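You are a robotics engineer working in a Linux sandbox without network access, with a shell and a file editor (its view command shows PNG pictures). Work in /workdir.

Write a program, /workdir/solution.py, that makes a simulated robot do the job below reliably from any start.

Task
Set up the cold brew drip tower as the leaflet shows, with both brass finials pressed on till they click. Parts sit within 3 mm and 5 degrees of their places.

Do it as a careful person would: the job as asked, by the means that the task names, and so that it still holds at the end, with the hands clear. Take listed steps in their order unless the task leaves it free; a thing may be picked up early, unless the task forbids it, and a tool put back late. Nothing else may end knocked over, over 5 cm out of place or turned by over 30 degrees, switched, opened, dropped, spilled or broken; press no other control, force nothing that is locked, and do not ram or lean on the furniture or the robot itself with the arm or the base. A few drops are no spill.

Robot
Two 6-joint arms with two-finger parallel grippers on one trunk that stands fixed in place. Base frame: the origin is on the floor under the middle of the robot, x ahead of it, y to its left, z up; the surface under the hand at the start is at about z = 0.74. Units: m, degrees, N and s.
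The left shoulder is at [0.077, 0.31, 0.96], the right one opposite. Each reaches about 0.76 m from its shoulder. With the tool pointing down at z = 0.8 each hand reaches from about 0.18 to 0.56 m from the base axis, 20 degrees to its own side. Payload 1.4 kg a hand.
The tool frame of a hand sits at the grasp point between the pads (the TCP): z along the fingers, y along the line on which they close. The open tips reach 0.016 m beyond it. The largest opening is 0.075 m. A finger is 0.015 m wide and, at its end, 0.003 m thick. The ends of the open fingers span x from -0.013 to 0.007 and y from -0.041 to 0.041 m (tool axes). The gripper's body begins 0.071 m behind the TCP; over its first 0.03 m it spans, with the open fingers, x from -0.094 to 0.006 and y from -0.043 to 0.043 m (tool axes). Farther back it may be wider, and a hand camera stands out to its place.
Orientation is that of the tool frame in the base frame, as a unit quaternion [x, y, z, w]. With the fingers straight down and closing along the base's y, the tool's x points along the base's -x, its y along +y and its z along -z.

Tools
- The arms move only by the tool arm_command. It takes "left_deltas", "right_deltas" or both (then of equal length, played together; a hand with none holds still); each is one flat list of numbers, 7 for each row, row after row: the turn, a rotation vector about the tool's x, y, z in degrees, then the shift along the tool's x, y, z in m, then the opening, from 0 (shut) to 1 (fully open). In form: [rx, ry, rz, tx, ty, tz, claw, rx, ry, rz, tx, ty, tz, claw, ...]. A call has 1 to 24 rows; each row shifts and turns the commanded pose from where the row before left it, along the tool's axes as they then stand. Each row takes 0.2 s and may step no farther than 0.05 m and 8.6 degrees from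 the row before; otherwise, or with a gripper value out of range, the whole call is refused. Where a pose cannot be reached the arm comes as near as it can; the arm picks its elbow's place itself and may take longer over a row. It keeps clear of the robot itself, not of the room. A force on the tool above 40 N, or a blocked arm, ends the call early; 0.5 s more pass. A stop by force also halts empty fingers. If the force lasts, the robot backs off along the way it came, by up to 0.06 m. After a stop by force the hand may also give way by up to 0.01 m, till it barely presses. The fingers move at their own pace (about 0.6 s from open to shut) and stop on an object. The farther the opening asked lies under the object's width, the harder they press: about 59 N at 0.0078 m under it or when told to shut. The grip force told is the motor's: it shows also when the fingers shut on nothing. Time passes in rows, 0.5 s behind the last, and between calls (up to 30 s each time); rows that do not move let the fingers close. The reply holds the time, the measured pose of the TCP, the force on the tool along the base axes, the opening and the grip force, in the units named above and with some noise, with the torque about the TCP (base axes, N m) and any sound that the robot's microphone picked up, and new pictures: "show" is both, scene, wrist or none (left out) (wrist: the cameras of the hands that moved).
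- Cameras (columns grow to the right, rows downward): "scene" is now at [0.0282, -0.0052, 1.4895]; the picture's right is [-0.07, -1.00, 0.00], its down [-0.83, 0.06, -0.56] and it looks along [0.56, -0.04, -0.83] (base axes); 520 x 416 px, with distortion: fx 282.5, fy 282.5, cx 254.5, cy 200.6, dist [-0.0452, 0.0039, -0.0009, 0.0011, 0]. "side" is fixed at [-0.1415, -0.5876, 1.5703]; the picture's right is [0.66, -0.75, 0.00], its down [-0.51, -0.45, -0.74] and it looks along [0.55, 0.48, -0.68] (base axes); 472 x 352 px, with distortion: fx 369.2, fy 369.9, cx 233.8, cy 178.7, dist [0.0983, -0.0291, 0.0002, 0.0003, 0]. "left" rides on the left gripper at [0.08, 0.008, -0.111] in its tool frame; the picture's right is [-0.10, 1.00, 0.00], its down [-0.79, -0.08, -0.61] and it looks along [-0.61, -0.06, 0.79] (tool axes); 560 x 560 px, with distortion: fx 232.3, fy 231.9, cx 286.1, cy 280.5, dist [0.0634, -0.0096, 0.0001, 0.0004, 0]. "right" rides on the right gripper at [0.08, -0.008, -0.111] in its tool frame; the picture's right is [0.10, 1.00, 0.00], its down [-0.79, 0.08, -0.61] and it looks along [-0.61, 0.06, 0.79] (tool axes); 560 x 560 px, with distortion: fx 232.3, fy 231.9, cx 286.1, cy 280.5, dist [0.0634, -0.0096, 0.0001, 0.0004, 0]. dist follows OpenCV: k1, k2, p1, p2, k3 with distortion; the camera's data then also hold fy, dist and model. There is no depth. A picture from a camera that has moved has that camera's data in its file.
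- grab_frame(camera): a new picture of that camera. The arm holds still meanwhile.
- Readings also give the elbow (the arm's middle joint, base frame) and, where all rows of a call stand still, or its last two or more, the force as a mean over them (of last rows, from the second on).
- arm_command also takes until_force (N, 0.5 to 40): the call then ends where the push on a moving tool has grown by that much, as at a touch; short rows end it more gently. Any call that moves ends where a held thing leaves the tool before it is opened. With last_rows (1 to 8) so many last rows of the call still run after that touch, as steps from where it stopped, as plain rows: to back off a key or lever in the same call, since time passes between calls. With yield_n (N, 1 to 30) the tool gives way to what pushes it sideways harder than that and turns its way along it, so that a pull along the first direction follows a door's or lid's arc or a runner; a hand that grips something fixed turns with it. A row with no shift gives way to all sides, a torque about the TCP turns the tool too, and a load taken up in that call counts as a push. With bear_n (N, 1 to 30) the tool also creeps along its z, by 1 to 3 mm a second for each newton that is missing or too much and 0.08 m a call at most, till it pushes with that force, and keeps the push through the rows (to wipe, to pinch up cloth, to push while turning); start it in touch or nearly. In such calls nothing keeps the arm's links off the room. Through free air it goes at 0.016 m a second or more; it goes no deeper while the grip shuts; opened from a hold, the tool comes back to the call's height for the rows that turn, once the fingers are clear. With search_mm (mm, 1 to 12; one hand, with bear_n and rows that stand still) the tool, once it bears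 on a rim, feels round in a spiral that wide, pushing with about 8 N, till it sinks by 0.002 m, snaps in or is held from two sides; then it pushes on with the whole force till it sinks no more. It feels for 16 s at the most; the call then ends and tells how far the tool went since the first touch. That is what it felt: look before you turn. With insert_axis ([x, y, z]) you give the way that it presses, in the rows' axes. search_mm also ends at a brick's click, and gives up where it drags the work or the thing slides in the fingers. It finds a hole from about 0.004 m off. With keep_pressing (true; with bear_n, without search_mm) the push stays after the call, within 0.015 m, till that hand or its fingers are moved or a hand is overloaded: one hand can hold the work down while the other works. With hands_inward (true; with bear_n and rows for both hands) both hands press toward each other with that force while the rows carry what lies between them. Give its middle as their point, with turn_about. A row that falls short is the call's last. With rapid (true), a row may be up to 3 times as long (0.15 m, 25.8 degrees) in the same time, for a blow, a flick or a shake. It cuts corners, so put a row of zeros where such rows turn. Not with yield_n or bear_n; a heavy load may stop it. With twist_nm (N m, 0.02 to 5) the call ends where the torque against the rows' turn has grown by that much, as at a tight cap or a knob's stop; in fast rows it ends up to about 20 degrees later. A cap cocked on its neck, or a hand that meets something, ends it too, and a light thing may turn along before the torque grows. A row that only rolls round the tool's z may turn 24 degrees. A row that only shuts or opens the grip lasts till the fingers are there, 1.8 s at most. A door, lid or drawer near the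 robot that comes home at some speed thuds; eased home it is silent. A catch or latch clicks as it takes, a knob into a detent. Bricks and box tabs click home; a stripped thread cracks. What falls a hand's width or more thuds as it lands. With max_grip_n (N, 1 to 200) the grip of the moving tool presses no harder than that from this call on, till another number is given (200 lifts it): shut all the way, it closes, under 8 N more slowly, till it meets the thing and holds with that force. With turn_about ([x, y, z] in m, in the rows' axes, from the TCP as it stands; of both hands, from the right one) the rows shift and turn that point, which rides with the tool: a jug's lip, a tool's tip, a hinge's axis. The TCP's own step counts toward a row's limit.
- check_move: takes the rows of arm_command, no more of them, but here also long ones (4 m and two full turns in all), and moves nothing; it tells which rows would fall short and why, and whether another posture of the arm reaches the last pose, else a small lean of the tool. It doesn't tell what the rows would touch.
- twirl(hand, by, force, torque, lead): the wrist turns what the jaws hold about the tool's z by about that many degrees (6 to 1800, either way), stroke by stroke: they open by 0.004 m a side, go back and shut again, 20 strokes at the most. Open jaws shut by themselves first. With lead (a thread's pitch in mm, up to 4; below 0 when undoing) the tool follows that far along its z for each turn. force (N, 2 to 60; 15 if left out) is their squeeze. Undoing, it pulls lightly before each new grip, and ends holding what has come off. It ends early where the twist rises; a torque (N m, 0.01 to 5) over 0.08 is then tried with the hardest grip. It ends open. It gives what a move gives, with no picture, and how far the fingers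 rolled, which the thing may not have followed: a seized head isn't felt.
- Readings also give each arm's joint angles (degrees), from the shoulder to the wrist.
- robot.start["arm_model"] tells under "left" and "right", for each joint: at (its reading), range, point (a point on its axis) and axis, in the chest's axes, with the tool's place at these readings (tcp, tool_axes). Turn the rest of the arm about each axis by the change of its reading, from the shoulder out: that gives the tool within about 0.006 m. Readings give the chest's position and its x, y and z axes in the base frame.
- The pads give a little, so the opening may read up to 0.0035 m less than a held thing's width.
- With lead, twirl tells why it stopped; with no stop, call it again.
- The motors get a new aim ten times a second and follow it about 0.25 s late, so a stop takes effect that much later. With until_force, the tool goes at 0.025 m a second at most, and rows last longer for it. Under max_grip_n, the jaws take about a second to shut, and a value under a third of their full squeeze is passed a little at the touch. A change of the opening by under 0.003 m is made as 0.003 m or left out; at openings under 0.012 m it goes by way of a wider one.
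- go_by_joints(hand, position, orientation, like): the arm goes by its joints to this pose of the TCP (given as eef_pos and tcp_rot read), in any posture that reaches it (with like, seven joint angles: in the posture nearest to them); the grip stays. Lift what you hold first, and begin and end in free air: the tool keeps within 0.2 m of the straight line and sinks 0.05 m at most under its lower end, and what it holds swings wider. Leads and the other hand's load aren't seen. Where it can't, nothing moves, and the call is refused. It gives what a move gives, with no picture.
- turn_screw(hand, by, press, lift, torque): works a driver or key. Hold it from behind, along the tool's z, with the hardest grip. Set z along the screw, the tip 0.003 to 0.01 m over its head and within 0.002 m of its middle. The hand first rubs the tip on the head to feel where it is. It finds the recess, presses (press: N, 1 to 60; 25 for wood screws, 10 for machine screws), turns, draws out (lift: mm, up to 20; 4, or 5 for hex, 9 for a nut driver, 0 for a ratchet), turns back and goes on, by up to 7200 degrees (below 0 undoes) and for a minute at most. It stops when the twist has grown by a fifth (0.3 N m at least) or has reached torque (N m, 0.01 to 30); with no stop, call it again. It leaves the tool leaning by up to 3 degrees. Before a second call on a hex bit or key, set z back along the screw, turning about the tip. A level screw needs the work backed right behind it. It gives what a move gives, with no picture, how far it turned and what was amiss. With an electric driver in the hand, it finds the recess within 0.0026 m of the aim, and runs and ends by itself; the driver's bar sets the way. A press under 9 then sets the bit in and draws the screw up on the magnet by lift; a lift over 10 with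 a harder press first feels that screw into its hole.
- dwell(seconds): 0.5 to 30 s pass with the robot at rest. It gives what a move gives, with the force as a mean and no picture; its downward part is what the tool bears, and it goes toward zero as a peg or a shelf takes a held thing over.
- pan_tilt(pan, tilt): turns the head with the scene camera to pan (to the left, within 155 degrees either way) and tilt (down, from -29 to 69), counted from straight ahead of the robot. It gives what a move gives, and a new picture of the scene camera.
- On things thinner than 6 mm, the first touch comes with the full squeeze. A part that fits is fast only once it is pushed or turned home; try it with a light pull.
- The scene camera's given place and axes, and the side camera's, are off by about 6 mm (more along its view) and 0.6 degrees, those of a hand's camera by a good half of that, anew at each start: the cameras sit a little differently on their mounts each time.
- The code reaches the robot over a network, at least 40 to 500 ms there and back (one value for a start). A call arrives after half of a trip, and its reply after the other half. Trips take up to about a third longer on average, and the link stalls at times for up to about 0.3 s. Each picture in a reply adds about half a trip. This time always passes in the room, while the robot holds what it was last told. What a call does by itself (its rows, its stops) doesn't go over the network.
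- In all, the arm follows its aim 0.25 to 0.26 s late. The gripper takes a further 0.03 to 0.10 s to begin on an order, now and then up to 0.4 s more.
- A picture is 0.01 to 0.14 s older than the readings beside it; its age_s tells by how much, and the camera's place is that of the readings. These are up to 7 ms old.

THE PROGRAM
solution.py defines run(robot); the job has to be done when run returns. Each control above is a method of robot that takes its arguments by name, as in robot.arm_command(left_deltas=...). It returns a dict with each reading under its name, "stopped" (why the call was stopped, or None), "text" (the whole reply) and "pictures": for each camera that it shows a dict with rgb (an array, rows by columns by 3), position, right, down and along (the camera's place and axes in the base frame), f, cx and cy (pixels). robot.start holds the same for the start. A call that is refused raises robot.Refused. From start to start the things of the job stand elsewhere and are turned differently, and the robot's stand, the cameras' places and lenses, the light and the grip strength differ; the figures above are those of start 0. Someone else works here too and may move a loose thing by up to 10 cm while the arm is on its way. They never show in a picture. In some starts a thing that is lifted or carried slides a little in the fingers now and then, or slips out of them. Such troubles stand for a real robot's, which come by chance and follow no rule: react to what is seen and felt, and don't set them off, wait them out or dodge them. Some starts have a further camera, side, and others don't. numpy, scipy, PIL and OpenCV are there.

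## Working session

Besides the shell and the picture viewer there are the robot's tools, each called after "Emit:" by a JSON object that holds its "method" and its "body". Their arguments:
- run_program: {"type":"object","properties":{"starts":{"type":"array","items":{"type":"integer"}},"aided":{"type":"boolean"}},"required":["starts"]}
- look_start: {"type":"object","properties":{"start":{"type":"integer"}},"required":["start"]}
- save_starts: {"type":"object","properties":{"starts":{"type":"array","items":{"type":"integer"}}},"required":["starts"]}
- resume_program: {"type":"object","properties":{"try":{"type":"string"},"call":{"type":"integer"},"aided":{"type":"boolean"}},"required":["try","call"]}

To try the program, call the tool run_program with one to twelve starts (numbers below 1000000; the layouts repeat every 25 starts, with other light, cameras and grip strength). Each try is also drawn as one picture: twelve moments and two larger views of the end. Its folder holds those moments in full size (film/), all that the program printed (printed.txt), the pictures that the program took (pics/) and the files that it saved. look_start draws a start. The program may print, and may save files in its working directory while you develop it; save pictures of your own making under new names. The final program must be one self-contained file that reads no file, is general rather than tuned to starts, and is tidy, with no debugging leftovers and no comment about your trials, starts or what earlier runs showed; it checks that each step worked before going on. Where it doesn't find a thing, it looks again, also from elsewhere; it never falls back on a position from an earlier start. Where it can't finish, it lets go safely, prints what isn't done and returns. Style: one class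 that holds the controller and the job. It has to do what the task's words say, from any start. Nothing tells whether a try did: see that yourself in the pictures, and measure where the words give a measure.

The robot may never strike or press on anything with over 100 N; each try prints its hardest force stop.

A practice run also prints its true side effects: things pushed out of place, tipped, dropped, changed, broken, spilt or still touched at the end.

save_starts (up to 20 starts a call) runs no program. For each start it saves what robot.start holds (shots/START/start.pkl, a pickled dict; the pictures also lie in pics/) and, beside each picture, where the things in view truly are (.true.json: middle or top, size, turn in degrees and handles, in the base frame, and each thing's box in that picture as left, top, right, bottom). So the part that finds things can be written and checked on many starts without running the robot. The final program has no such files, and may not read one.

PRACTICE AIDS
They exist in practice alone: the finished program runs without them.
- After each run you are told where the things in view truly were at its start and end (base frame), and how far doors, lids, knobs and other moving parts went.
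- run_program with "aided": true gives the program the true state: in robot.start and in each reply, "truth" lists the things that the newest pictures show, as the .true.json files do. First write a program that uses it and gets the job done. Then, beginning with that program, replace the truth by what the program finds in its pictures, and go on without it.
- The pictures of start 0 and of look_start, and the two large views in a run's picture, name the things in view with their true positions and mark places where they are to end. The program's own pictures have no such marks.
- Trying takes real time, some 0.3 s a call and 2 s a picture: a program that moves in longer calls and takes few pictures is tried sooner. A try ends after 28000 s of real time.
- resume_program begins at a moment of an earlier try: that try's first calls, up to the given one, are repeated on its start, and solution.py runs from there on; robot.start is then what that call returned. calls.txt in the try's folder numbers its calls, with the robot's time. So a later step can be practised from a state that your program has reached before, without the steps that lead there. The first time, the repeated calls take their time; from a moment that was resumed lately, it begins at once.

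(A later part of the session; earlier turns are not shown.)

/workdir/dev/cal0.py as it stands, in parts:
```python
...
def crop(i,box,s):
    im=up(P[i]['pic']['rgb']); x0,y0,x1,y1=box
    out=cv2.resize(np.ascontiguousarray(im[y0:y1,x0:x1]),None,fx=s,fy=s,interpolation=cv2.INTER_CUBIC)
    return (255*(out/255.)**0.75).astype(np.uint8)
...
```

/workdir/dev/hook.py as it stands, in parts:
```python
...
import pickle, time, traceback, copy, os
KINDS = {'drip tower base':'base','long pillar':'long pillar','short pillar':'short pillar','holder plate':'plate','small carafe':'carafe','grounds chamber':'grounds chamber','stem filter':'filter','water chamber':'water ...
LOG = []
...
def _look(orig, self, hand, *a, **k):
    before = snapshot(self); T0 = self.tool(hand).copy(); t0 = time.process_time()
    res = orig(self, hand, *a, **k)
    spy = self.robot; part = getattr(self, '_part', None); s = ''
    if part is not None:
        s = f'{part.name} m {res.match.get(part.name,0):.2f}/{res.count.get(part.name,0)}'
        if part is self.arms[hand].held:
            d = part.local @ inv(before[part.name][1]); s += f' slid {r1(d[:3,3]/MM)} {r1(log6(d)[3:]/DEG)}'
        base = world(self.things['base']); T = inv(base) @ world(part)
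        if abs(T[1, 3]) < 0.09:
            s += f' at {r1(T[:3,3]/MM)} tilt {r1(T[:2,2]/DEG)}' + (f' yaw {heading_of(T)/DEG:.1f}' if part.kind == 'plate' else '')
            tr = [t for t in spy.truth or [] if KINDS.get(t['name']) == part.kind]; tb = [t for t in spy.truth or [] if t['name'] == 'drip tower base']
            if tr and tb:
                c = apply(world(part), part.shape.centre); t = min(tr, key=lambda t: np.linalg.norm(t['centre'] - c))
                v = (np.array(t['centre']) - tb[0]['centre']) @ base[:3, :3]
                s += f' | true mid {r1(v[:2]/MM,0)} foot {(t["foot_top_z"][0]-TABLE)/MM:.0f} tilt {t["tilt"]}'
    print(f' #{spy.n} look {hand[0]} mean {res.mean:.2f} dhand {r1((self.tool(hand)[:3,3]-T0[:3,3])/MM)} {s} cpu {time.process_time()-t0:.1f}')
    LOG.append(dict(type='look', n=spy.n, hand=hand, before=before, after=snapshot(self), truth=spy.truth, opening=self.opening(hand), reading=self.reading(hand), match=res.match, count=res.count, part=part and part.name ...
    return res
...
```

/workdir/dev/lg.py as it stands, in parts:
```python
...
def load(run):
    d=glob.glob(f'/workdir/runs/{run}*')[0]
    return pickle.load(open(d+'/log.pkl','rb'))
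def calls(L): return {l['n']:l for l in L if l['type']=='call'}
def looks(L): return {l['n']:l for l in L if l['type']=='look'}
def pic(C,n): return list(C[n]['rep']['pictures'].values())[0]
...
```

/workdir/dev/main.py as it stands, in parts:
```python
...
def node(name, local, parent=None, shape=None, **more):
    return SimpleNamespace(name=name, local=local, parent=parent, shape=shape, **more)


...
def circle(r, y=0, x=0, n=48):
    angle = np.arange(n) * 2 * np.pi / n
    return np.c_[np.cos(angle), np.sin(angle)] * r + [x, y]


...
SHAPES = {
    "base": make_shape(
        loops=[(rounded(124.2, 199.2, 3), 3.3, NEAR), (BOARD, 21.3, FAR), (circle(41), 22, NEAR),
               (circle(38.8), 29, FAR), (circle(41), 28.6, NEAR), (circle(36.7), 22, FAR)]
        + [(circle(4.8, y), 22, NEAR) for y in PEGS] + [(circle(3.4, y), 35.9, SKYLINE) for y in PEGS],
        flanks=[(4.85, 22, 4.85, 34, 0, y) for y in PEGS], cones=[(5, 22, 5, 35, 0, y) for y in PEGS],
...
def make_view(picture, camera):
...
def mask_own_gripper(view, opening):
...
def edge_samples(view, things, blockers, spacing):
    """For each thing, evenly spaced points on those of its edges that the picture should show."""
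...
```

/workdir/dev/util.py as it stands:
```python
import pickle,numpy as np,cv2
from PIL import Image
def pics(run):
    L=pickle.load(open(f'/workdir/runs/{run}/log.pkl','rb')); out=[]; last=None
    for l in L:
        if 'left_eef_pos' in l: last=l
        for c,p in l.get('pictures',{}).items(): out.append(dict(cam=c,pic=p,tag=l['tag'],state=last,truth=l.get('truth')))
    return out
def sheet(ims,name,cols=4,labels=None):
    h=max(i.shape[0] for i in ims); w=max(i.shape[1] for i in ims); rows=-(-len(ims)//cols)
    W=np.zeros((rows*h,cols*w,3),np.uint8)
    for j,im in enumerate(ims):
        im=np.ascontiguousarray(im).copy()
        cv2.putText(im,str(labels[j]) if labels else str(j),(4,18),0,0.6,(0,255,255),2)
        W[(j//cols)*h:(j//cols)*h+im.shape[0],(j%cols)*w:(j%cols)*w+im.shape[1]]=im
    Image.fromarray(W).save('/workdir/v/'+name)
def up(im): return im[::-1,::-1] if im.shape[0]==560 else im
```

```bash
cd /workdir; cut -c1-260 runs/011*/printed.txt
```

```text
PLAN #197 t346.8 finial 11 right pitch 45 h 13 end 0 az 10->41 cost 5.9 cpu 1.5
 #200 look r mean 0.79 dhand -0.4 0.7 0.1 finial 11 m 0.78/38 cpu 0.8
 #202 look r mean 0.77 dhand 0.5 -0.3 0.1 finial 11 m 0.82/44 cpu 0.8
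  #206 t365.5 right {} F [1.4, 0.7, -0.1] open 20.9 grip 59.4 stop None []
 #208 look r mean 0.77 dhand -0.6 -0.1 -0.2 finial 11 m 0.83/20 slid -0.7 0.0 1.4 -0.0 0.5 0.0 cpu 0.2
 #211 look r mean 0.82 dhand -0.1 0.0 -1.3 finial 11 m 0.88/20 slid -0.1 -0.1 0.2 0.0 -0.1 0.0 at 0.2 74.1 275.7 tilt -0.2 0.9 | true mid -0 74 foot 276 tilt 1 cpu 0.6
 #213 look r mean 0.85 dhand 0.1 -0.2 0.2 finial 11 m 0.89/20 slid 0.0 -0.0 -0.1 -0.0 -0.1 0.0 at 0.6 74.7 265.0 tilt 0.2 -0.2 | true mid 1 75 foot 265 tilt 0 cpu 0.2
  #214 t380.9 right {'until_force': 15} F [3.8, 2.4, 1.6] open 20.9 grip 59.1 stop None []
 #215 look r mean 0.83 dhand -0.9 0.3 -0.3 finial 11 m 0.82/20 slid 0.1 -0.0 0.2 -0.0 -0.2 0.0 at 1.4 74.9 254.6 tilt -0.5 0.1 | true mid 2 75 foot 255 tilt 0 cpu 0.2
  #216 t382.4 right {'until_force': 15} F [3.4, 4.2, 1.2] open 20.9 grip 59.0 stop None []
 #217 look r mean 0.83 dhand 0.3 0.6 0.2 finial 11 m 0.81/20 slid 0.1 0.1 0.0 -0.0 -0.2 0.0 at 0.5 75.5 250.2 tilt 0.1 -0.4 | true mid -0 76 foot 250 tilt 0 cpu 0.2
  #218 t384.8 right {} F [0.3, 0.3, 1.7] open 20.9 grip 59.1 stop None []
 #219 look r mean 0.83 dhand 1.1 -0.6 1.4 finial 11 m 0.71/20 slid 0.0 -0.0 -0.0 -0.0 -0.0 0.0 at 0.3 74.0 248.4 tilt 0.6 -0.3 | true mid -1 74 foot 248 tilt 0 cpu 0.2
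  #220 t387.2 right {} F [-2.4, -1.4, 6.7] open 20.9 grip 58.6 stop None []
 #221 look r mean 0.83 dhand -0.4 -0.6 1.8 finial 11 m 0.74/20 slid -0.0 -0.1 0.0 0.0 -0.0 0.0 at 1.0 73.9 248.5 tilt 0.6 -0.1 | true mid -0 75 foot 248 tilt 1 cpu 0.2
  #222 t389.6 right {} F [-3.4, -1.7, 11.3] open 20.9 grip 59.0 stop None []
 #223 look r mean 0.83 dhand 0.8 -0.5 2.3 finial 11 m 0.73/21 slid 0.2 0.0 -0.3 -0.1 -0.1 0.1 at 1.5 74.0 248.5 tilt 0.2 -0.4 | true mid 2 75 foot 248 tilt 0 cpu 0.2
  #224 t392.0 right {} F [-1.8, -2.4, 14.5] open 20.9 grip 59.0 stop None ['heard: snap']
 #225 look r mean 0.84 dhand 0.3 0.5 1.6 finial 11 m 0.74/20 slid 0.0 0.0 -0.0 -0.1 -0.0 0.1 at 1.3 73.8 247.5 tilt 0.5 -0.6 | true mid 1 75 foot 247 tilt 0 cpu 0.2
  #226 t394.4 right {} F [-0.5, -1.9, 20.9] open 20.9 grip 59.2 stop None []
 #227 look r mean 0.79 dhand 2.9 0.7 2.0 finial 11 m 0.74/20 slid 0.0 0.0 -0.0 -0.1 0.0 0.1 at 1.4 75.4 246.1 tilt 0.7 0.5 | true mid 2 75 foot 247 tilt 0 cpu 0.2
  #228 t396.7 right {} F [1.0, 1.0, 21.8] open 20.9 grip 59.2 stop None []
 #229 look r mean 0.52 dhand 2.8 1.0 2.6 finial 11 m 0.74/20 slid 0.0 -0.0 -0.1 -0.0 -0.0 0.0 at 2.9 75.7 243.8 tilt 1.3 0.4 | true mid 0 75 foot 247 tilt 0 cpu 0.2
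  #230 t399.4 right {} F [2.1, 1.8, 25.7] open 20.9 grip 59.1 stop None []
 #231 look r mean 0.78 dhand 1.1 0.4 2.4 finial 11 m 0.72/21 slid -0.1 -0.1 -0.0 0.0 -0.1 -0.0 at 2.6 75.5 244.3 tilt 1.2 0.4 | true mid -0 75 foot 247 tilt 0 cpu 0.1
  #232 t401.7 right {} F [-1.3, -2.6, 28.0] open 20.9 grip 59.4 stop None []
 #233 look r mean 0.77 dhand 0.0 0.6 1.5 finial 11 m 0.73/21 slid -0.0 -0.0 0.1 0.0 -0.1 -0.0 at 2.6 75.8 244.0 tilt 1.1 0.3 | true mid -0 75 foot 247 tilt 0 cpu 0.1
  #234 t404.3 right {} F [-2.2, -3.1, 14.1] open 20.9 grip 58.7 stop None []
  #235 t406.2 right {} F [0.2, 0.0, -1.7] open 20.9 grip 59.1 stop None []
 #236 look r mean 0.19 dhand 0.4 -0.0 -2.0 finial 11 m 0.72/20 slid 0.1 0.0 -0.1 -0.1 -0.1 0.1 at 3.5 80.7 262.6 tilt -1.1 -1.3 | true mid -2 75 foot 250 tilt 0 cpu 0.1
  #237 t408.4 right {} F [-1.0, -2.3, -2.1] open 44.1 grip 0.1 stop None []
 #239 look r mean 0.30 dhand 2.9 5.8 -2.2 finial 11 m 0.70/41 at 3.9 82.7 257.8 tilt -1.3 -0.3 | true mid -1 75 foot 247 tilt 0 cpu 0.1
PLAN #239 t410.1 finial 12 right pitch 45 h 13 end 0 az -5->26 cost 4.7 cpu 0.6
 #242 look r mean 0.71 dhand 1.5 0.9 0.0 finial 12 m 0.79/39 cpu 0.7
 #244 look r mean 0.79 dhand -0.1 -0.2 0.4 finial 12 m 0.80/44 cpu 0.1
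  #246 t424.9 right {} F [0.3, -0.3, -0.7] open 20.9 grip 60.0 stop None []
 #248 look r mean 0.77 dhand 0.1 0.7 -0.6 finial 12 m 0.87/20 slid -0.4 -0.0 0.2 0.1 -0.2 -0.0 cpu 0.1
 #251 look r mean 0.67 dhand 2.4 -3.8 -0.7 finial 12 m 0.89/20 slid -0.2 0.0 0.5 -0.0 0.1 0.0 at -0.1 -81.9 278.0 tilt 0.3 0.3 | true mid -0 -80 foot 278 tilt 1 cpu 0.2
 #253 look r mean 0.72 dhand 0.3 -0.5 0.2 finial 12 m 0.91/20 slid -0.1 0.0 0.2 -0.0 0.0 -0.0 at 0.4 -75.7 264.9 tilt -0.0 0.0 | true mid -0 -74 foot 265 tilt 0 cpu 0.2
  #254 t439.9 right {'until_force': 15} F [-4.6, -2.2, -2.8] open 20.9 grip 59.0 stop None []
 #255 look r mean 0.73 dhand -0.2 0.1 -0.2 finial 12 m 0.86/20 slid 0.0 0.0 0.1 -0.0 -0.1 0.0 at 0.6 -75.4 254.4 tilt -0.2 -0.1 | true mid -0 -74 foot 255 tilt 0 cpu 0.2
  #256 t441.5 right {'until_force': 15} F [0.9, 0.6, 1.4] open 20.9 grip 59.3 stop None []
 #257 look r mean 0.74 dhand -0.2 0.1 0.2 finial 12 m 0.83/20 slid 0.2 -0.1 -0.0 0.0 -0.1 0.0 at 0.3 -75.7 250.2 tilt -0.3 -0.1 | true mid -0 -74 foot 251 tilt 0 cpu 0.2
  #258 t443.9 right {} F [1.1, 0.5, 4.1] open 20.9 grip 59.6 stop None []
 #259 look r mean 0.76 dhand 0.4 -0.2 0.8 finial 12 m 0.80/20 slid -0.1 0.1 0.0 -0.0 -0.0 0.0 at 0.0 -76.2 247.6 tilt 0.2 0.0 | true mid -0 -74 foot 248 tilt 1 cpu 0.2
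  #260 t446.3 right {} F [1.5, -0.6, 8.8] open 20.9 grip 59.3 stop None []
 #261 look r mean 0.75 dhand 0.0 0.3 0.9 finial 12 m 0.75/20 slid -0.1 0.1 0.1 -0.1 -0.1 0.0 at 0.8 -75.6 247.5 tilt -0.1 -0.2 | true mid 1 -74 foot 248 tilt 1 cpu 0.2
  #262 t448.7 right {} F [-1.5, -0.3, 12.0] open 20.9 grip 58.4 stop None []
 #263 look r mean 0.76 dhand 0.7 0.5 2.0 finial 12 m 0.74/20 slid -0.1 0.0 0.1 -0.1 -0.1 0.0 at 1.4 -75.6 247.4 tilt -0.5 -0.4 | true mid 2 -74 foot 248 tilt 1 cpu 0.2
  #264 t451.1 right {} F [-2.2, -1.1, 15.9] open 20.9 grip 58.9 stop None []
 #265 look r mean 0.76 dhand 0.0 0.1 1.3 finial 12 m 0.73/20 slid -0.0 -0.0 0.1 -0.0 -0.1 0.0 at 2.1 -75.6 247.1 tilt -0.9 -0.5 | true mid 2 -74 foot 248 tilt 0 cpu 0.2
  #266 t453.5 right {} F [0.3, -1.4, 19.0] open 20.9 grip 59.2 stop None ['heard: snap']
 #267 look r mean 0.50 dhand -0.0 -0.4 -0.2 finial 12 m 0.74/9 slid 0.0 -0.0 -0.0 0.0 0.0 0.0 at 0.0 -76.6 242.5 tilt -0.9 -1.4 | true mid 0 -74 foot 247 tilt 1 cpu 0.2
  #268 t456.1 right {} F [0.4, 0.0, 20.6] open 20.9 grip 59.5 stop None []
 #269 look r mean 0.50 dhand -0.2 -1.5 0.9 finial 12 m 0.68/20 slid -0.0 -0.0 0.0 0.0 -0.1 -0.0 at -0.1 -77.9 239.1 tilt -1.4 -2.1 | true mid 0 -74 foot 247 tilt 0 cpu 0.2
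  #270 t458.5 right {} F [0.4, -0.1, 27.9] open 20.9 grip 58.5 stop None []
 #271 look r mean 0.51 dhand 0.4 -1.2 1.7 finial 12 m 0.68/20 slid -0.0 0.0 0.0 0.0 -0.1 -0.0 at 0.2 -78.2 239.5 tilt -1.4 -2.0 | true mid 0 -74 foot 247 tilt 0 cpu 0.2
  #272 t460.9 right {} F [0.7, -1.7, 34.6] open 20.9 grip 58.5 stop None []
 #273 look r mean 0.51 dhand -0.4 -0.7 2.0 finial 12 m 0.66/20 slid -0.0 0.0 0.0 -0.0 -0.1 0.0 at -0.2 -78.8 240.4 tilt -1.5 -2.0 | true mid 0 -74 foot 247 tilt 0 cpu 0.2
  #274 t463.4 right {} F [-1.4, -1.8, 19.6] open 20.9 grip 58.8 stop None []
  #275 t465.3 right {} F [-0.4, -1.2, -2.5] open 20.9 grip 59.0 stop None []
 #276 look r mean 0.32 dhand -3.8 -2.3 2.3 finial 12 m 0.67/20 slid 0.0 0.0 0.0 0.0 -0.1 -0.0 at 2.7 -77.9 259.2 tilt -3.9 -4.1 | true mid 1 -72 foot 248 tilt 1 cpu 0.2
  #277 t467.1 right {} F [-2.3, -0.5, -1.3] open 44.1 grip 0.0 stop None []
 #279 look r mean 0.37 dhand -8.0 -3.7 4.9 finial 12 m 0.78/38 at 5.0 -78.3 260.5 tilt -4.7 -5.6 | true mid 1 -74 foot 247 tilt 0 cpu 0.2
PLAN #279 t468.9 water chamber 9 right pitch 50 h 100 end 0 az 10->34 cost 0.0 cpu 0.9
 #281 look r mean 0.68 dhand 2.1 -0.9 0.9 water chamber 9 m 0.64/159 cpu 0.1
 #283 look r mean 0.82 dhand -0.8 0.4 -0.2 water chamber 9 m 0.72/176 cpu 0.1
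  #287 t482.9 right {} F [0.8, 0.4, 0.0] open 57.4 grip 58.6 stop None []
 #289 look r mean 0.81 dhand 0.2 1.2 -1.1 water chamber 9 m 0.73/132 slid -3.0 0.2 1.1 -0.2 -2.5 0.2 cpu 0.1
 #292 look r mean 0.34 dhand -0.1 -3.2 3.1 water chamber 9 m 0.71/132 slid 0.9 0.6 -1.2 -0.1 -0.1 0.1 at 3.5 -6.9 270.2 tilt 0.4 0.2 | true mid 2 -5 foot 263 tilt 3 cpu 0.1
 #294 look r mean 0.31 dhand 2.9 0.0 -0.9 water chamber 9 m 0.70/131 slid -0.0 0.1 -0.2 0.0 -0.3 -0.0 at 11.3 -0.6 250.9 tilt 0.2 0.1 | true mid 8 0 foot 245 tilt 3 cpu 0.1
 #296 look r mean 0.33 dhand 1.9 0.3 -0.5 water chamber 9 m 0.70/131 slid 0.1 0.0 -0.1 0.0 -0.0 -0.0 at 11.4 -0.6 251.7 tilt 0.4 0.0 | true mid 7 0 foot 246 tilt 3 cpu 0.1
 #298 look r mean 0.33 dhand 0.8 0.0 -0.5 water chamber 9 m 0.70/130 slid 0.0 -0.0 -0.1 -0.1 -0.2 0.1 at 9.7 -0.4 251.6 tilt -0.1 -0.2 | true mid 5 0 foot 246 tilt 3 cpu 0.1
 #300 look r mean 0.35 dhand -0.2 0.6 -0.1 water chamber 9 m 0.68/131 slid 0.1 -0.1 -0.2 -0.0 -0.0 0.0 at 10.3 -1.5 251.9 tilt -0.2 -0.3 | true mid 5 -1 foot 246 tilt 3 cpu 0.1
  #301 t506.3 right {'until_force': 15} F [7.2, 4.6, 3.6] open 57.4 grip 58.9 stop None []
 #302 look r mean 0.34 dhand 1.3 0.4 -1.2 water chamber 9 m 0.69/130 slid 0.0 0.0 -0.0 -0.0 0.0 0.0 at 9.9 -1.3 242.2 tilt 0.4 -0.0 | true mid 4 -1 foot 237 tilt 3 cpu 0.1
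  #303 t508.9 right {'until_force': 15} F [2.6, 0.3, 0.1] open 57.4 grip 58.5 stop None []
 #304 look r mean 0.37 dhand 1.2 0.0 2.6 water chamber 9 m 0.69/130 slid -0.6 0.3 0.4 -0.0 -0.3 0.0 at 8.9 0.9 225.4 tilt 1.5 -0.3 | true mid 4 0 foot 219 tilt 3 cpu 0.2
  #305 t511.3 right {'until_force': 15} F [3.2, 1.3, 4.0] open 57.4 grip 59.1 stop None []
 #306 look r mean 0.34 dhand 0.1 0.3 1.3 water chamber 9 m 0.67/130 slid -0.4 0.0 0.4 0.0 -0.1 -0.0 at 12.3 2.5 216.1 tilt -0.5 -1.0 | true mid 7 1 foot 209 tilt 2 cpu 0.2
  #307 t513.0 right {'until_force': 15} F [1.8, 0.9, 6.6] open 57.4 grip 59.1 stop None []
 #308 look r mean 0.36 dhand -0.7 0.2 0.5 water chamber 9 m 0.67/130 slid 0.0 -0.1 0.0 0.0 0.1 -0.0 at 13.4 3.3 215.7 tilt -1.7 -1.4 | true mid 7 1 foot 209 tilt 2 cpu 0.2
  #309 t514.9 right {'until_force': 15} F [-6.3, -3.9, 3.6] open 57.4 grip 59.1 stop None []
 #310 look r mean 0.36 dhand -1.8 0.7 1.6 water chamber 9 m 0.67/130 slid -0.2 0.1 0.1 -0.0 -0.1 0.0 at 13.1 3.3 216.5 tilt -1.5 -0.8 | true mid 8 2 foot 210 tilt 2 cpu 0.2
  #311 t516.7 right {'until_force': 15} F [-1.7, -0.8, 10.4] open 57.4 grip 58.9 stop None []
 #312 look r mean 0.37 dhand 0.3 1.2 1.1 water chamber 9 m 0.66/130 slid 0.1 -0.0 -0.0 0.0 0.1 -0.0 at 12.7 3.2 216.9 tilt -1.3 -0.8 | true mid 8 2 foot 210 tilt 2 cpu 0.2
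  #313 t518.5 right {'until_force': 15} F [-3.5, -1.7, 9.4] open 57.4 grip 59.0 stop None []
 #314 look r mean 0.44 dhand 0.2 2.3 3.6 water chamber 9 m 0.67/130 slid -0.0 0.0 0.0 -0.0 -0.0 0.0 at 11.1 2.7 219.3 tilt -0.2 -0.6 | true mid 7 2 foot 209 tilt 2 cpu 0.2
  #315 t520.5 right {'until_force': 15} F [-3.5, -1.3, 15.2] open 57.4 grip 58.7 stop None []
 #316 look r mean 0.48 dhand 1.1 0.5 1.3 water chamber 9 m 0.68/131 slid -0.3 -0.0 -0.3 -0.1 0.5 0.1 at 11.1 3.7 219.4 tilt -0.2 -1.7 | true mid 7 2 foot 209 tilt 1 cpu 0.2
  #317 t522.5 right {'until_force': 15} F [-3.0, -2.0, 19.9] open 57.4 grip 59.3 stop None []
 #318 look r mean 0.50 dhand 0.1 0.4 0.6 water chamber 9 m 0.64/131 slid -0.0 -0.0 -0.5 -0.0 0.8 0.0 at 11.9 4.1 218.7 tilt -0.5 -2.0 | true mid 8 3 foot 209 tilt 1 cpu 0.2
  #319 t524.5 right {'until_force': 15} F [-2.1, -0.7, 20.6] open 57.4 grip 58.9 stop None []
 #320 look r mean 0.50 dhand 1.0 0.2 2.5 water chamber 9 m 0.68/131 slid -0.1 0.0 0.0 0.0 0.7 -0.0 at 12.5 4.2 217.5 tilt -0.6 -1.9 | true mid 9 3 foot 209 tilt 1 cpu 0.2
  #321 t526.5 right {'until_force': 15} F [-1.0, 0.9, 21.2] open 57.4 grip 59.2 stop None []
 #322 look r mean 0.39 dhand 0.6 -0.8 1.5 water chamber 9 m 0.66/132 slid 0.3 -0.2 -0.1 -0.0 0.5 0.0 at 12.6 3.6 215.1 tilt -0.8 -2.0 | true mid 8 2 foot 209 tilt 2 cpu 0.2
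  #323 t528.3 right {'until_force': 15} F [-2.3, -0.8, 20.4] open 57.4 grip 59.2 stop None []
 #324 look r mean 0.40 dhand 0.6 -0.8 1.2 water chamber 9 m 0.65/131 slid 0.4 0.1 -0.2 -0.0 0.3 0.0 at 11.6 2.8 215.3 tilt -0.6 -1.1 | true mid 7 3 foot 209 tilt 3 cpu 0.2
  #325 t530.1 right {} F [-2.4, 2.5, 10.5] open 74.9 grip 0.0 stop None []
 #327 look r mean 0.33 dhand 3.5 7.1 -1.6 water chamber 9 m 0.16/127 at -22.1 -25.0 174.4 tilt 3.7 11.5 | true mid -26 -14 foot 207 tilt 10 cpu 0.2
PLAN #327 t531.8 lid 10 right pitch 45 h 26 end 0 az -11->35 cost 0.3 cpu 0.8
 #330 look r mean 0.89 dhand -1.4 0.8 0.3 lid 10 m 0.79/88 cpu 0.1
 #332 look r mean 0.87 dhand -0.5 -0.2 -0.3 lid 10 m 0.74/94 cpu 0.1
  #334 t547.0 right {} F [0.2, 0.2, 1.8] open 16.3 grip 59.3 stop None []
 #336 look r mean 0.87 dhand -0.2 0.6 0.1 lid 10 m 0.70/71 slid -0.3 0.1 0.7 -0.2 -0.2 0.2 cpu 0.1
 #339 look r mean 0.35 dhand 5.3 -0.2 -0.0 lid 10 m 0.62/71 slid -0.1 -0.1 0.3 -0.0 0.0 0.0 at -11.7 -2.1 342.8 tilt 0.8 0.5 | true mid -16 1 foot 341 tilt 1 cpu 0.2
 #341 look r mean 0.38 dhand -1.7 -1.6 1.5 lid 10 m 0.62/70 slid -0.1 0.1 0.2 -0.0 -0.0 0.0 at -14.7 -1.0 330.1 tilt -0.4 -0.2 | true mid -18 2 foot 326 tilt 1 cpu 0.2
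 #343 look r mean 0.39 dhand 0.6 -1.2 0.5 lid 10 m 0.62/70 slid -0.0 0.0 0.0 0.0 0.0 -0.0 at -11.6 -0.8 329.7 tilt 0.1 0.0 | true mid -15 2 foot 326 tilt 1 cpu 0.2
 #345 look r mean 0.41 dhand -0.4 -0.3 -0.2 lid 10 m 0.63/71 slid -0.0 0.0 0.0 -0.0 0.0 0.0 at -13.1 -1.3 328.9 tilt -0.1 0.1 | true mid -17 2 foot 325 tilt 1 cpu 0.2
  #346 t568.1 right {'until_force': 15} F [3.0, 2.1, 7.0] open 16.3 grip 58.7 stop None []
 #347 look r mean 0.39 dhand 1.4 -1.5 -0.8 lid 10 m 0.62/71 slid -0.0 0.0 0.1 0.0 -0.1 -0.0 at -7.0 1.1 326.4 tilt -1.1 -1.4 | true mid -12 5 foot 324 tilt 2 cpu 0.1
  #348 t570.0 right {'until_force': 15} F [3.2, 2.1, 9.7] open 16.3 grip 59.0 stop None []
 #349 look r mean 0.41 dhand -1.1 -1.7 1.2 lid 10 m 0.62/71 slid -0.0 -0.0 0.0 -0.0 0.0 0.0 at -9.4 0.3 326.7 tilt -1.3 -1.2 | true mid -13 5 foot 323 tilt 2 cpu 0.2
  #350 t571.8 right {'until_force': 15} F [0.7, 0.0, 10.1] open 16.3 grip 59.1 stop None []
 #351 look r mean 0.42 dhand -0.2 -0.9 1.0 lid 10 m 0.61/71 slid -0.1 -0.0 0.1 0.0 0.0 0.0 at -9.5 0.2 326.6 tilt -1.2 -1.1 | true mid -13 6 foot 323 tilt 2 cpu 0.2
  #352 t573.7 right {'until_force': 15} F [1.3, -0.4, 12.6] open 16.3 grip 59.1 stop None []
 #353 look r mean 0.43 dhand -0.3 -1.1 0.5 lid 10 m 0.63/71 slid -0.2 -0.1 0.2 -0.0 0.2 0.0 at -8.9 0.4 326.6 tilt -1.3 -1.0 | true mid -12 7 foot 323 tilt 2 cpu 0.1
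  #354 t575.5 right {'until_force': 15} F [0.1, -1.7, 14.9] open 16.3 grip 58.7 stop None []
 #355 look r mean 0.41 dhand -0.4 -0.2 0.7 lid 10 m 0.60/70 slid -0.2 0.0 0.2 -0.1 0.6 0.0 at -8.5 1.0 326.3 tilt -1.1 -1.0 | true mid -11 7 foot 324 tilt 2 cpu 0.1
  #356 t577.4 right {'until_force': 15} F [-0.7, -2.0, 16.2] open 16.3 grip 58.8 stop None []
 #357 look r mean 0.42 dhand 0.8 0.2 0.9 lid 10 m 0.62/71 slid -0.4 0.2 0.6 -0.1 0.7 0.1 at -7.9 1.9 325.6 tilt -0.5 -0.7 | true mid -11 8 foot 324 tilt 1 cpu 0.1
  #358 t579.1 right {'until_force': 15} F [-2.6, -3.1, 14.6] open 16.3 grip 58.8 stop None []
 #359 look r mean 0.41 dhand 2.0 0.7 0.1 lid 10 m 0.60/68 slid -0.5 -0.0 0.3 -0.0 0.9 0.0 at -7.5 2.3 324.6 tilt -0.3 -1.0 | true mid -13 8 foot 324 tilt 1 cpu 0.2
  #360 t580.9 right {'until_force': 15} F [-1.4, -1.5, 17.5] open 16.3 grip 58.5 stop None []
 #361 look r mean 0.42 dhand 1.7 -0.0 0.4 lid 10 m 0.60/69 slid -0.1 0.0 0.1 -0.1 0.0 0.1 at -8.0 2.2 323.8 tilt -0.2 -1.5 | true mid -16 6 foot 323 tilt 1 cpu 0.1
  #362 t582.7 right {'until_force': 15} F [-1.9, -1.9, 16.9] open 16.3 grip 59.1 stop None []
 #363 look r mean 0.42 dhand 1.2 -0.2 2.4 lid 10 m 0.60/69 slid -0.1 -0.0 0.1 -0.1 0.0 0.1 at -7.9 2.0 323.5 tilt -0.5 -1.6 | true mid -17 6 foot 323 tilt 1 cpu 0.1
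  #364 t584.5 right {'until_force': 15} F [-1.8, -1.8, 17.6] open 16.3 grip 59.7 stop None []
 #365 look r mean 0.42 dhand 0.0 -0.3 2.1 lid 10 m 0.61/69 slid 0.0 -0.0 -0.1 -0.1 -0.1 0.1 at -7.6 1.8 322.7 tilt -0.9 -1.6 | true mid -18 6 foot 323 tilt 2 cpu 0.1
  #366 t586.2 right {'until_force': 15} F [-4.3, -3.7, 18.7] open 16.3 grip 59.3 stop None []
 #367 look r mean 0.42 dhand -0.8 -1.0 1.8 lid 10 m 0.61/69 slid -0.0 -0.1 0.1 -0.0 -0.0 0.1 at -7.6 1.8 322.9 tilt -1.3 -1.3 | true mid -17 7 foot 323 tilt 2 cpu 0.1
  #368 t587.8 right {'until_force': 15} F [-4.5, -3.6, 20.5] open 16.3 grip 58.4 stop None []
 #369 look r mean 0.42 dhand -1.7 -0.3 0.6 lid 10 m 0.60/69 slid -0.0 0.0 0.1 -0.1 -0.0 0.1 at -7.3 2.1 323.0 tilt -1.4 -1.1 | true mid -16 7 foot 323 tilt 2 cpu 0.2
  #370 t589.7 right {} F [-3.5, -0.6, 18.8] open 40.7 grip 1.2 stop None []
 #372 look r mean 0.29 dhand 1.8 1.2 1.3 lid 10 m 0.10/59 at -9.9 6.7 317.5 tilt -0.3 -0.7 | true mid -83 -25 foot 300 tilt 18 cpu 0.2
  #373 t595.1 right {} F [2.4, -0.6, 2.8] open 40.3 grip 0.0 stop None ['heard: thud, thud, thud']
cpu 21 calls 373
....................................................................................................................................................................................................................................................................
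```

```bash
cd /workdir
cat >> dev/lg.py <<'E'
def kind_of(name): return name if name in SHAPES else name.rsplit(' ',1)[0]
def scene(snap):
    N={k:node(k,T.copy(),None,SHAPES.get(kind_of(k))) for k,(p,T) in snap.items()}
    for k,(p,T) in snap.items(): N[k].parent=N[p] if p else None
    return N
def view_of(L,n,which='after'):
    l=looks(L)[n]; N=scene(l[which]); v=make_view(pic(calls(L),n),N[l['hand']+' camera']); mask_own_gripper(v,l['opening'])
    return v,N,[t for t in N.values() if t.shape is not None],l
def draw(v,things,zoom=2,crop=None):
    im=cv2.resize(v.image.astype(np.uint8),None,fx=zoom,fy=zoom,interpolation=cv2.INTER_CUBIC)
    for s in edge_samples(v,things,things,4.0):
        for u in s.uv: cv2.circle(im,tuple(np.round((u+.5)*zoom-.5).astype(int)),1,(0,255,0),-1)
    im=up(im[::1]) if im.shape[0]==560 else (im[::-1,::-1] if v.size[0]==560 else im)
    return im[crop[1]*zoom:crop[3]*zoom,crop[0]*zoom:crop[2]*zoom] if crop else im
def overlay(run,ns,name='a.png',cols=2,zoom=2,crop=None,which='after'):
    L=load(run); sheet([draw(*view_of(L,n,which)[::2],zoom,crop) for n in ns],name,cols,ns)
E
python3 - <<'E'
import sys; sys.path.insert(0,'/workdir/dev')
from lg import *
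overlay('011',[283,289,292,336],crop=(120,180,440,500))
E
```

```text
(no output)
```

View /workdir/v/a.png

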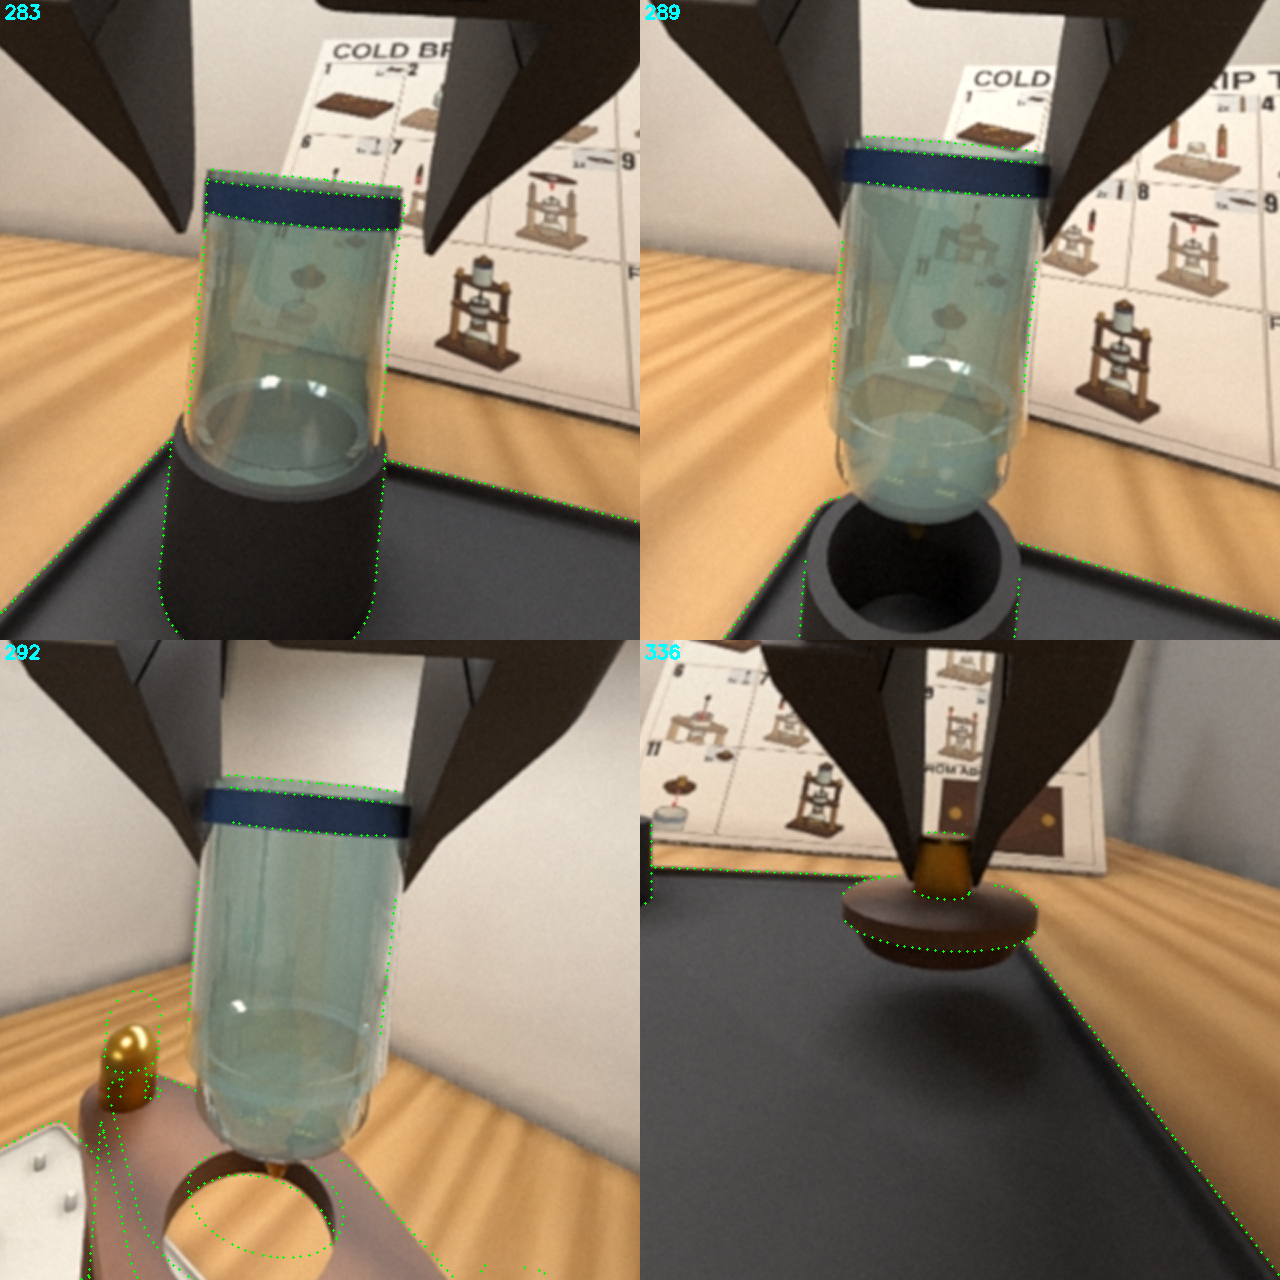

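```bash
cd /workdir; python3 - <<'E'
import sys; sys.path.insert(0,'/workdir/dev')
from lg import *
L=load('011'); K=looks(L)
for n in (283,289,292,336):
    print(n,[ (t['centre'],t['tilt'],t['foot_top_z']) for t in K[n]['truth'] if t['name'] in('water chamber','chamber lid')])
L8=load('008'); K8=looks(L8)
print([(n,l['part']) for n,l in K8.items() if l['part'] and l['part'][:2] in ('ca','gr','fi')][:30])
C=calls(L); C8=calls(L8)
def cut(C,n,x,y,w=150,z=4): return cv2.resize(np.ascontiguousarray(up(pic(C,n)['rgb'])[y:y+w,x:x+w]),None,fx=z,fy=z,interpolation=cv2.INTER_CUBIC)
sheet([cut(C,289,185,320),cut(C,292,185,320),cut(C8,23,190,240,200,3),cut(C8,104,190,230,200,3)],'a.png',2)
E
```

```text
283 [([0.544, -0.215, 0.803], 0, [0.746, 0.861]), ([0.448, -0.378, 0.76], 0, [0.744, 0.777])]
289 [([0.54, -0.215, 0.849], 1, [0.79, 0.907]), ([0.448, -0.378, 0.76], 0, [0.744, 0.777])]
292 [([0.475, -0.023, 1.063], 3, [1.003, 1.122]), ([0.448, -0.378, 0.76], 0, [0.744, 0.777])]
336 [([0.473, -0.019, 1.007], 0, [0.949, 1.064]), ([0.446, -0.377, 0.783], 1, [0.766, 0.8])]
[(13, 'carafe 6'), (15, 'carafe 6'), (20, 'carafe 6'), (23, 'carafe 6'), (25, 'carafe 6'), (27, 'carafe 6'), (29, 'carafe 6'), (32, 'carafe 6'), (94, 'grounds chamber 7'), (96, 'grounds chamber 7'), (100, 'grounds chamber 7'), (103, 'grounds chamber 7'), (105, 'grounds chamber 7'), (107, 'grounds chamber 7'), (109, 'grounds chamber 7'), (112, 'grounds chamber 7'), (114, 'filter 8'), (116, 'filter 8'), (120, 'filter 8'), (123, 'filter 8'), (125, 'filter 8'), (127, 'filter 8'), (130, 'filter 8'), (199, 'finial 11'), (201, 'finial 11'), (207, 'finial 11'), (210, 'finial 11'), (212, 'finial 11'), (214, 'finial 11'), (216, 'finial 11')]Traceback (most recent call last):
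  File "<stdin>", line 10, in <module>
  File "<stdin>", line 9, in cut
  File "/workdir/dev/lg.py", line 12, in pic
    def pic(C,n): return list(C[n]['rep']['pictures'].values())[0]
                         ~~~~~~~~~~~~~~~~~~~~~~~~~~~~~~~~~~~~~~^^^
IndexError: list index out of range
```

View /workdir/v/a.png

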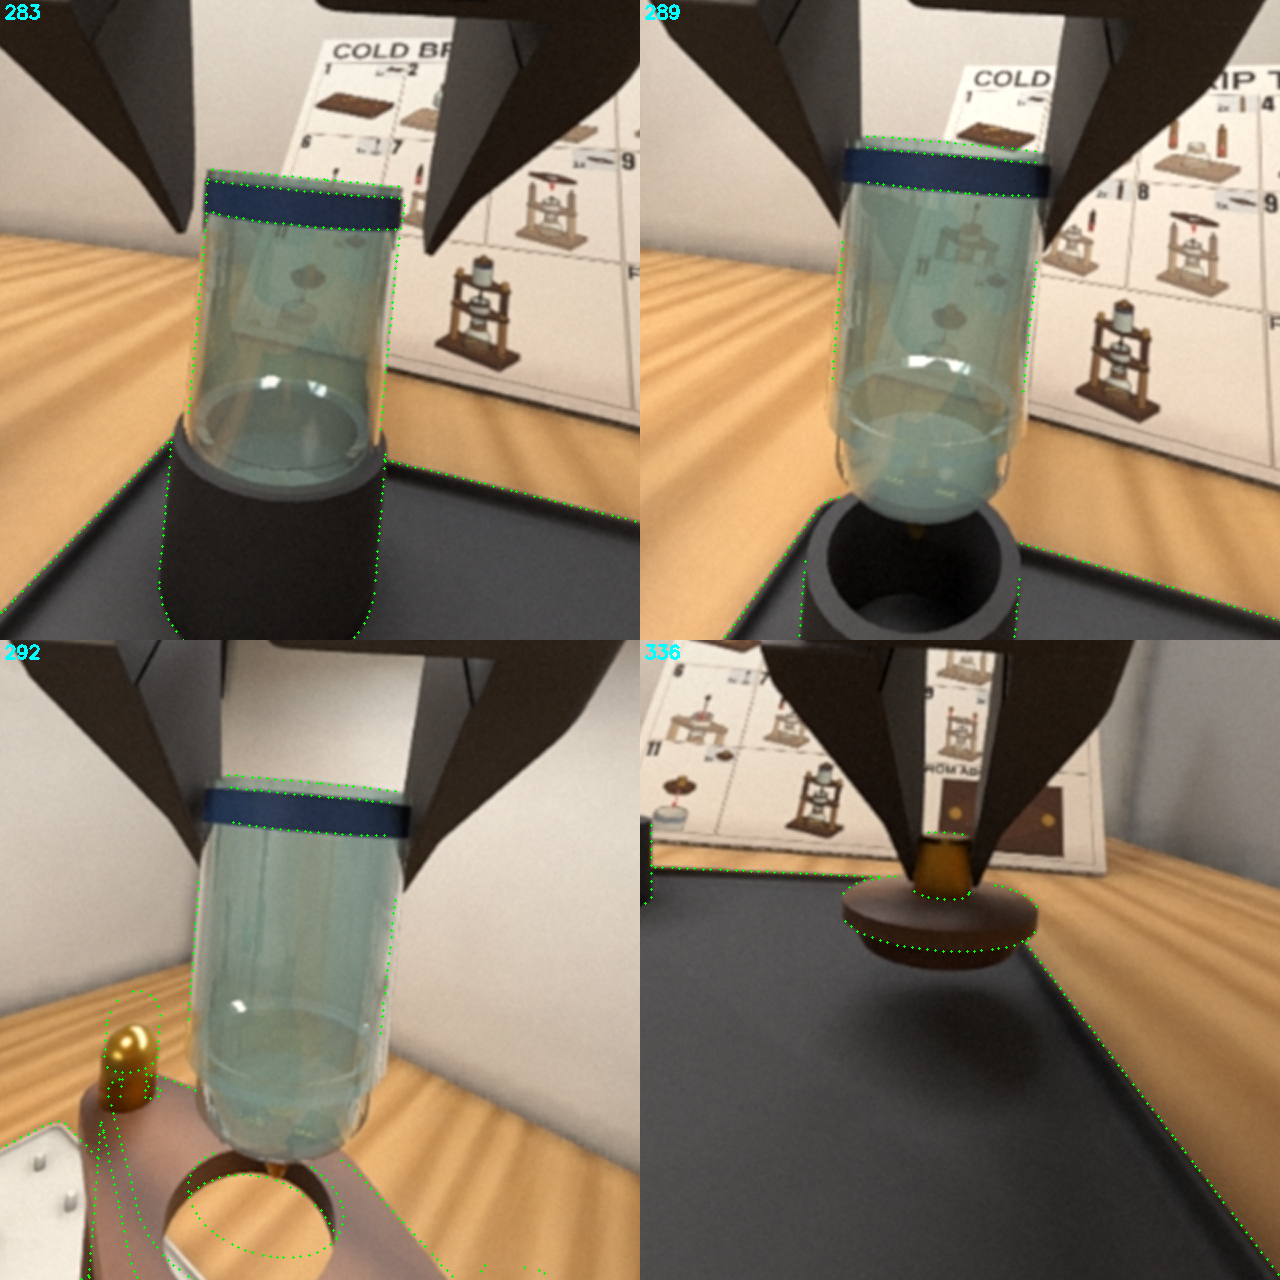

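```bash
cd /workdir; python3 - <<'E'
import sys; sys.path.insert(0,'/workdir/dev')
from lg import *
C=calls(load('011')); C8=calls(load('008'))
def cut(C,n,x,y,w=150,z=4): return cv2.resize(np.ascontiguousarray(up(pic(C,n)['rgb'])[y:y+w,x:x+w]),None,fx=z,fy=z,interpolation=cv2.INTER_CUBIC)
sheet([cut(C,289,185,320),cut(C,292,185,320),cut(C8,23,170,240,200,3),cut(C8,103,170,230,200,3)],'a.png',2)
E
```

```text
(no output)
```

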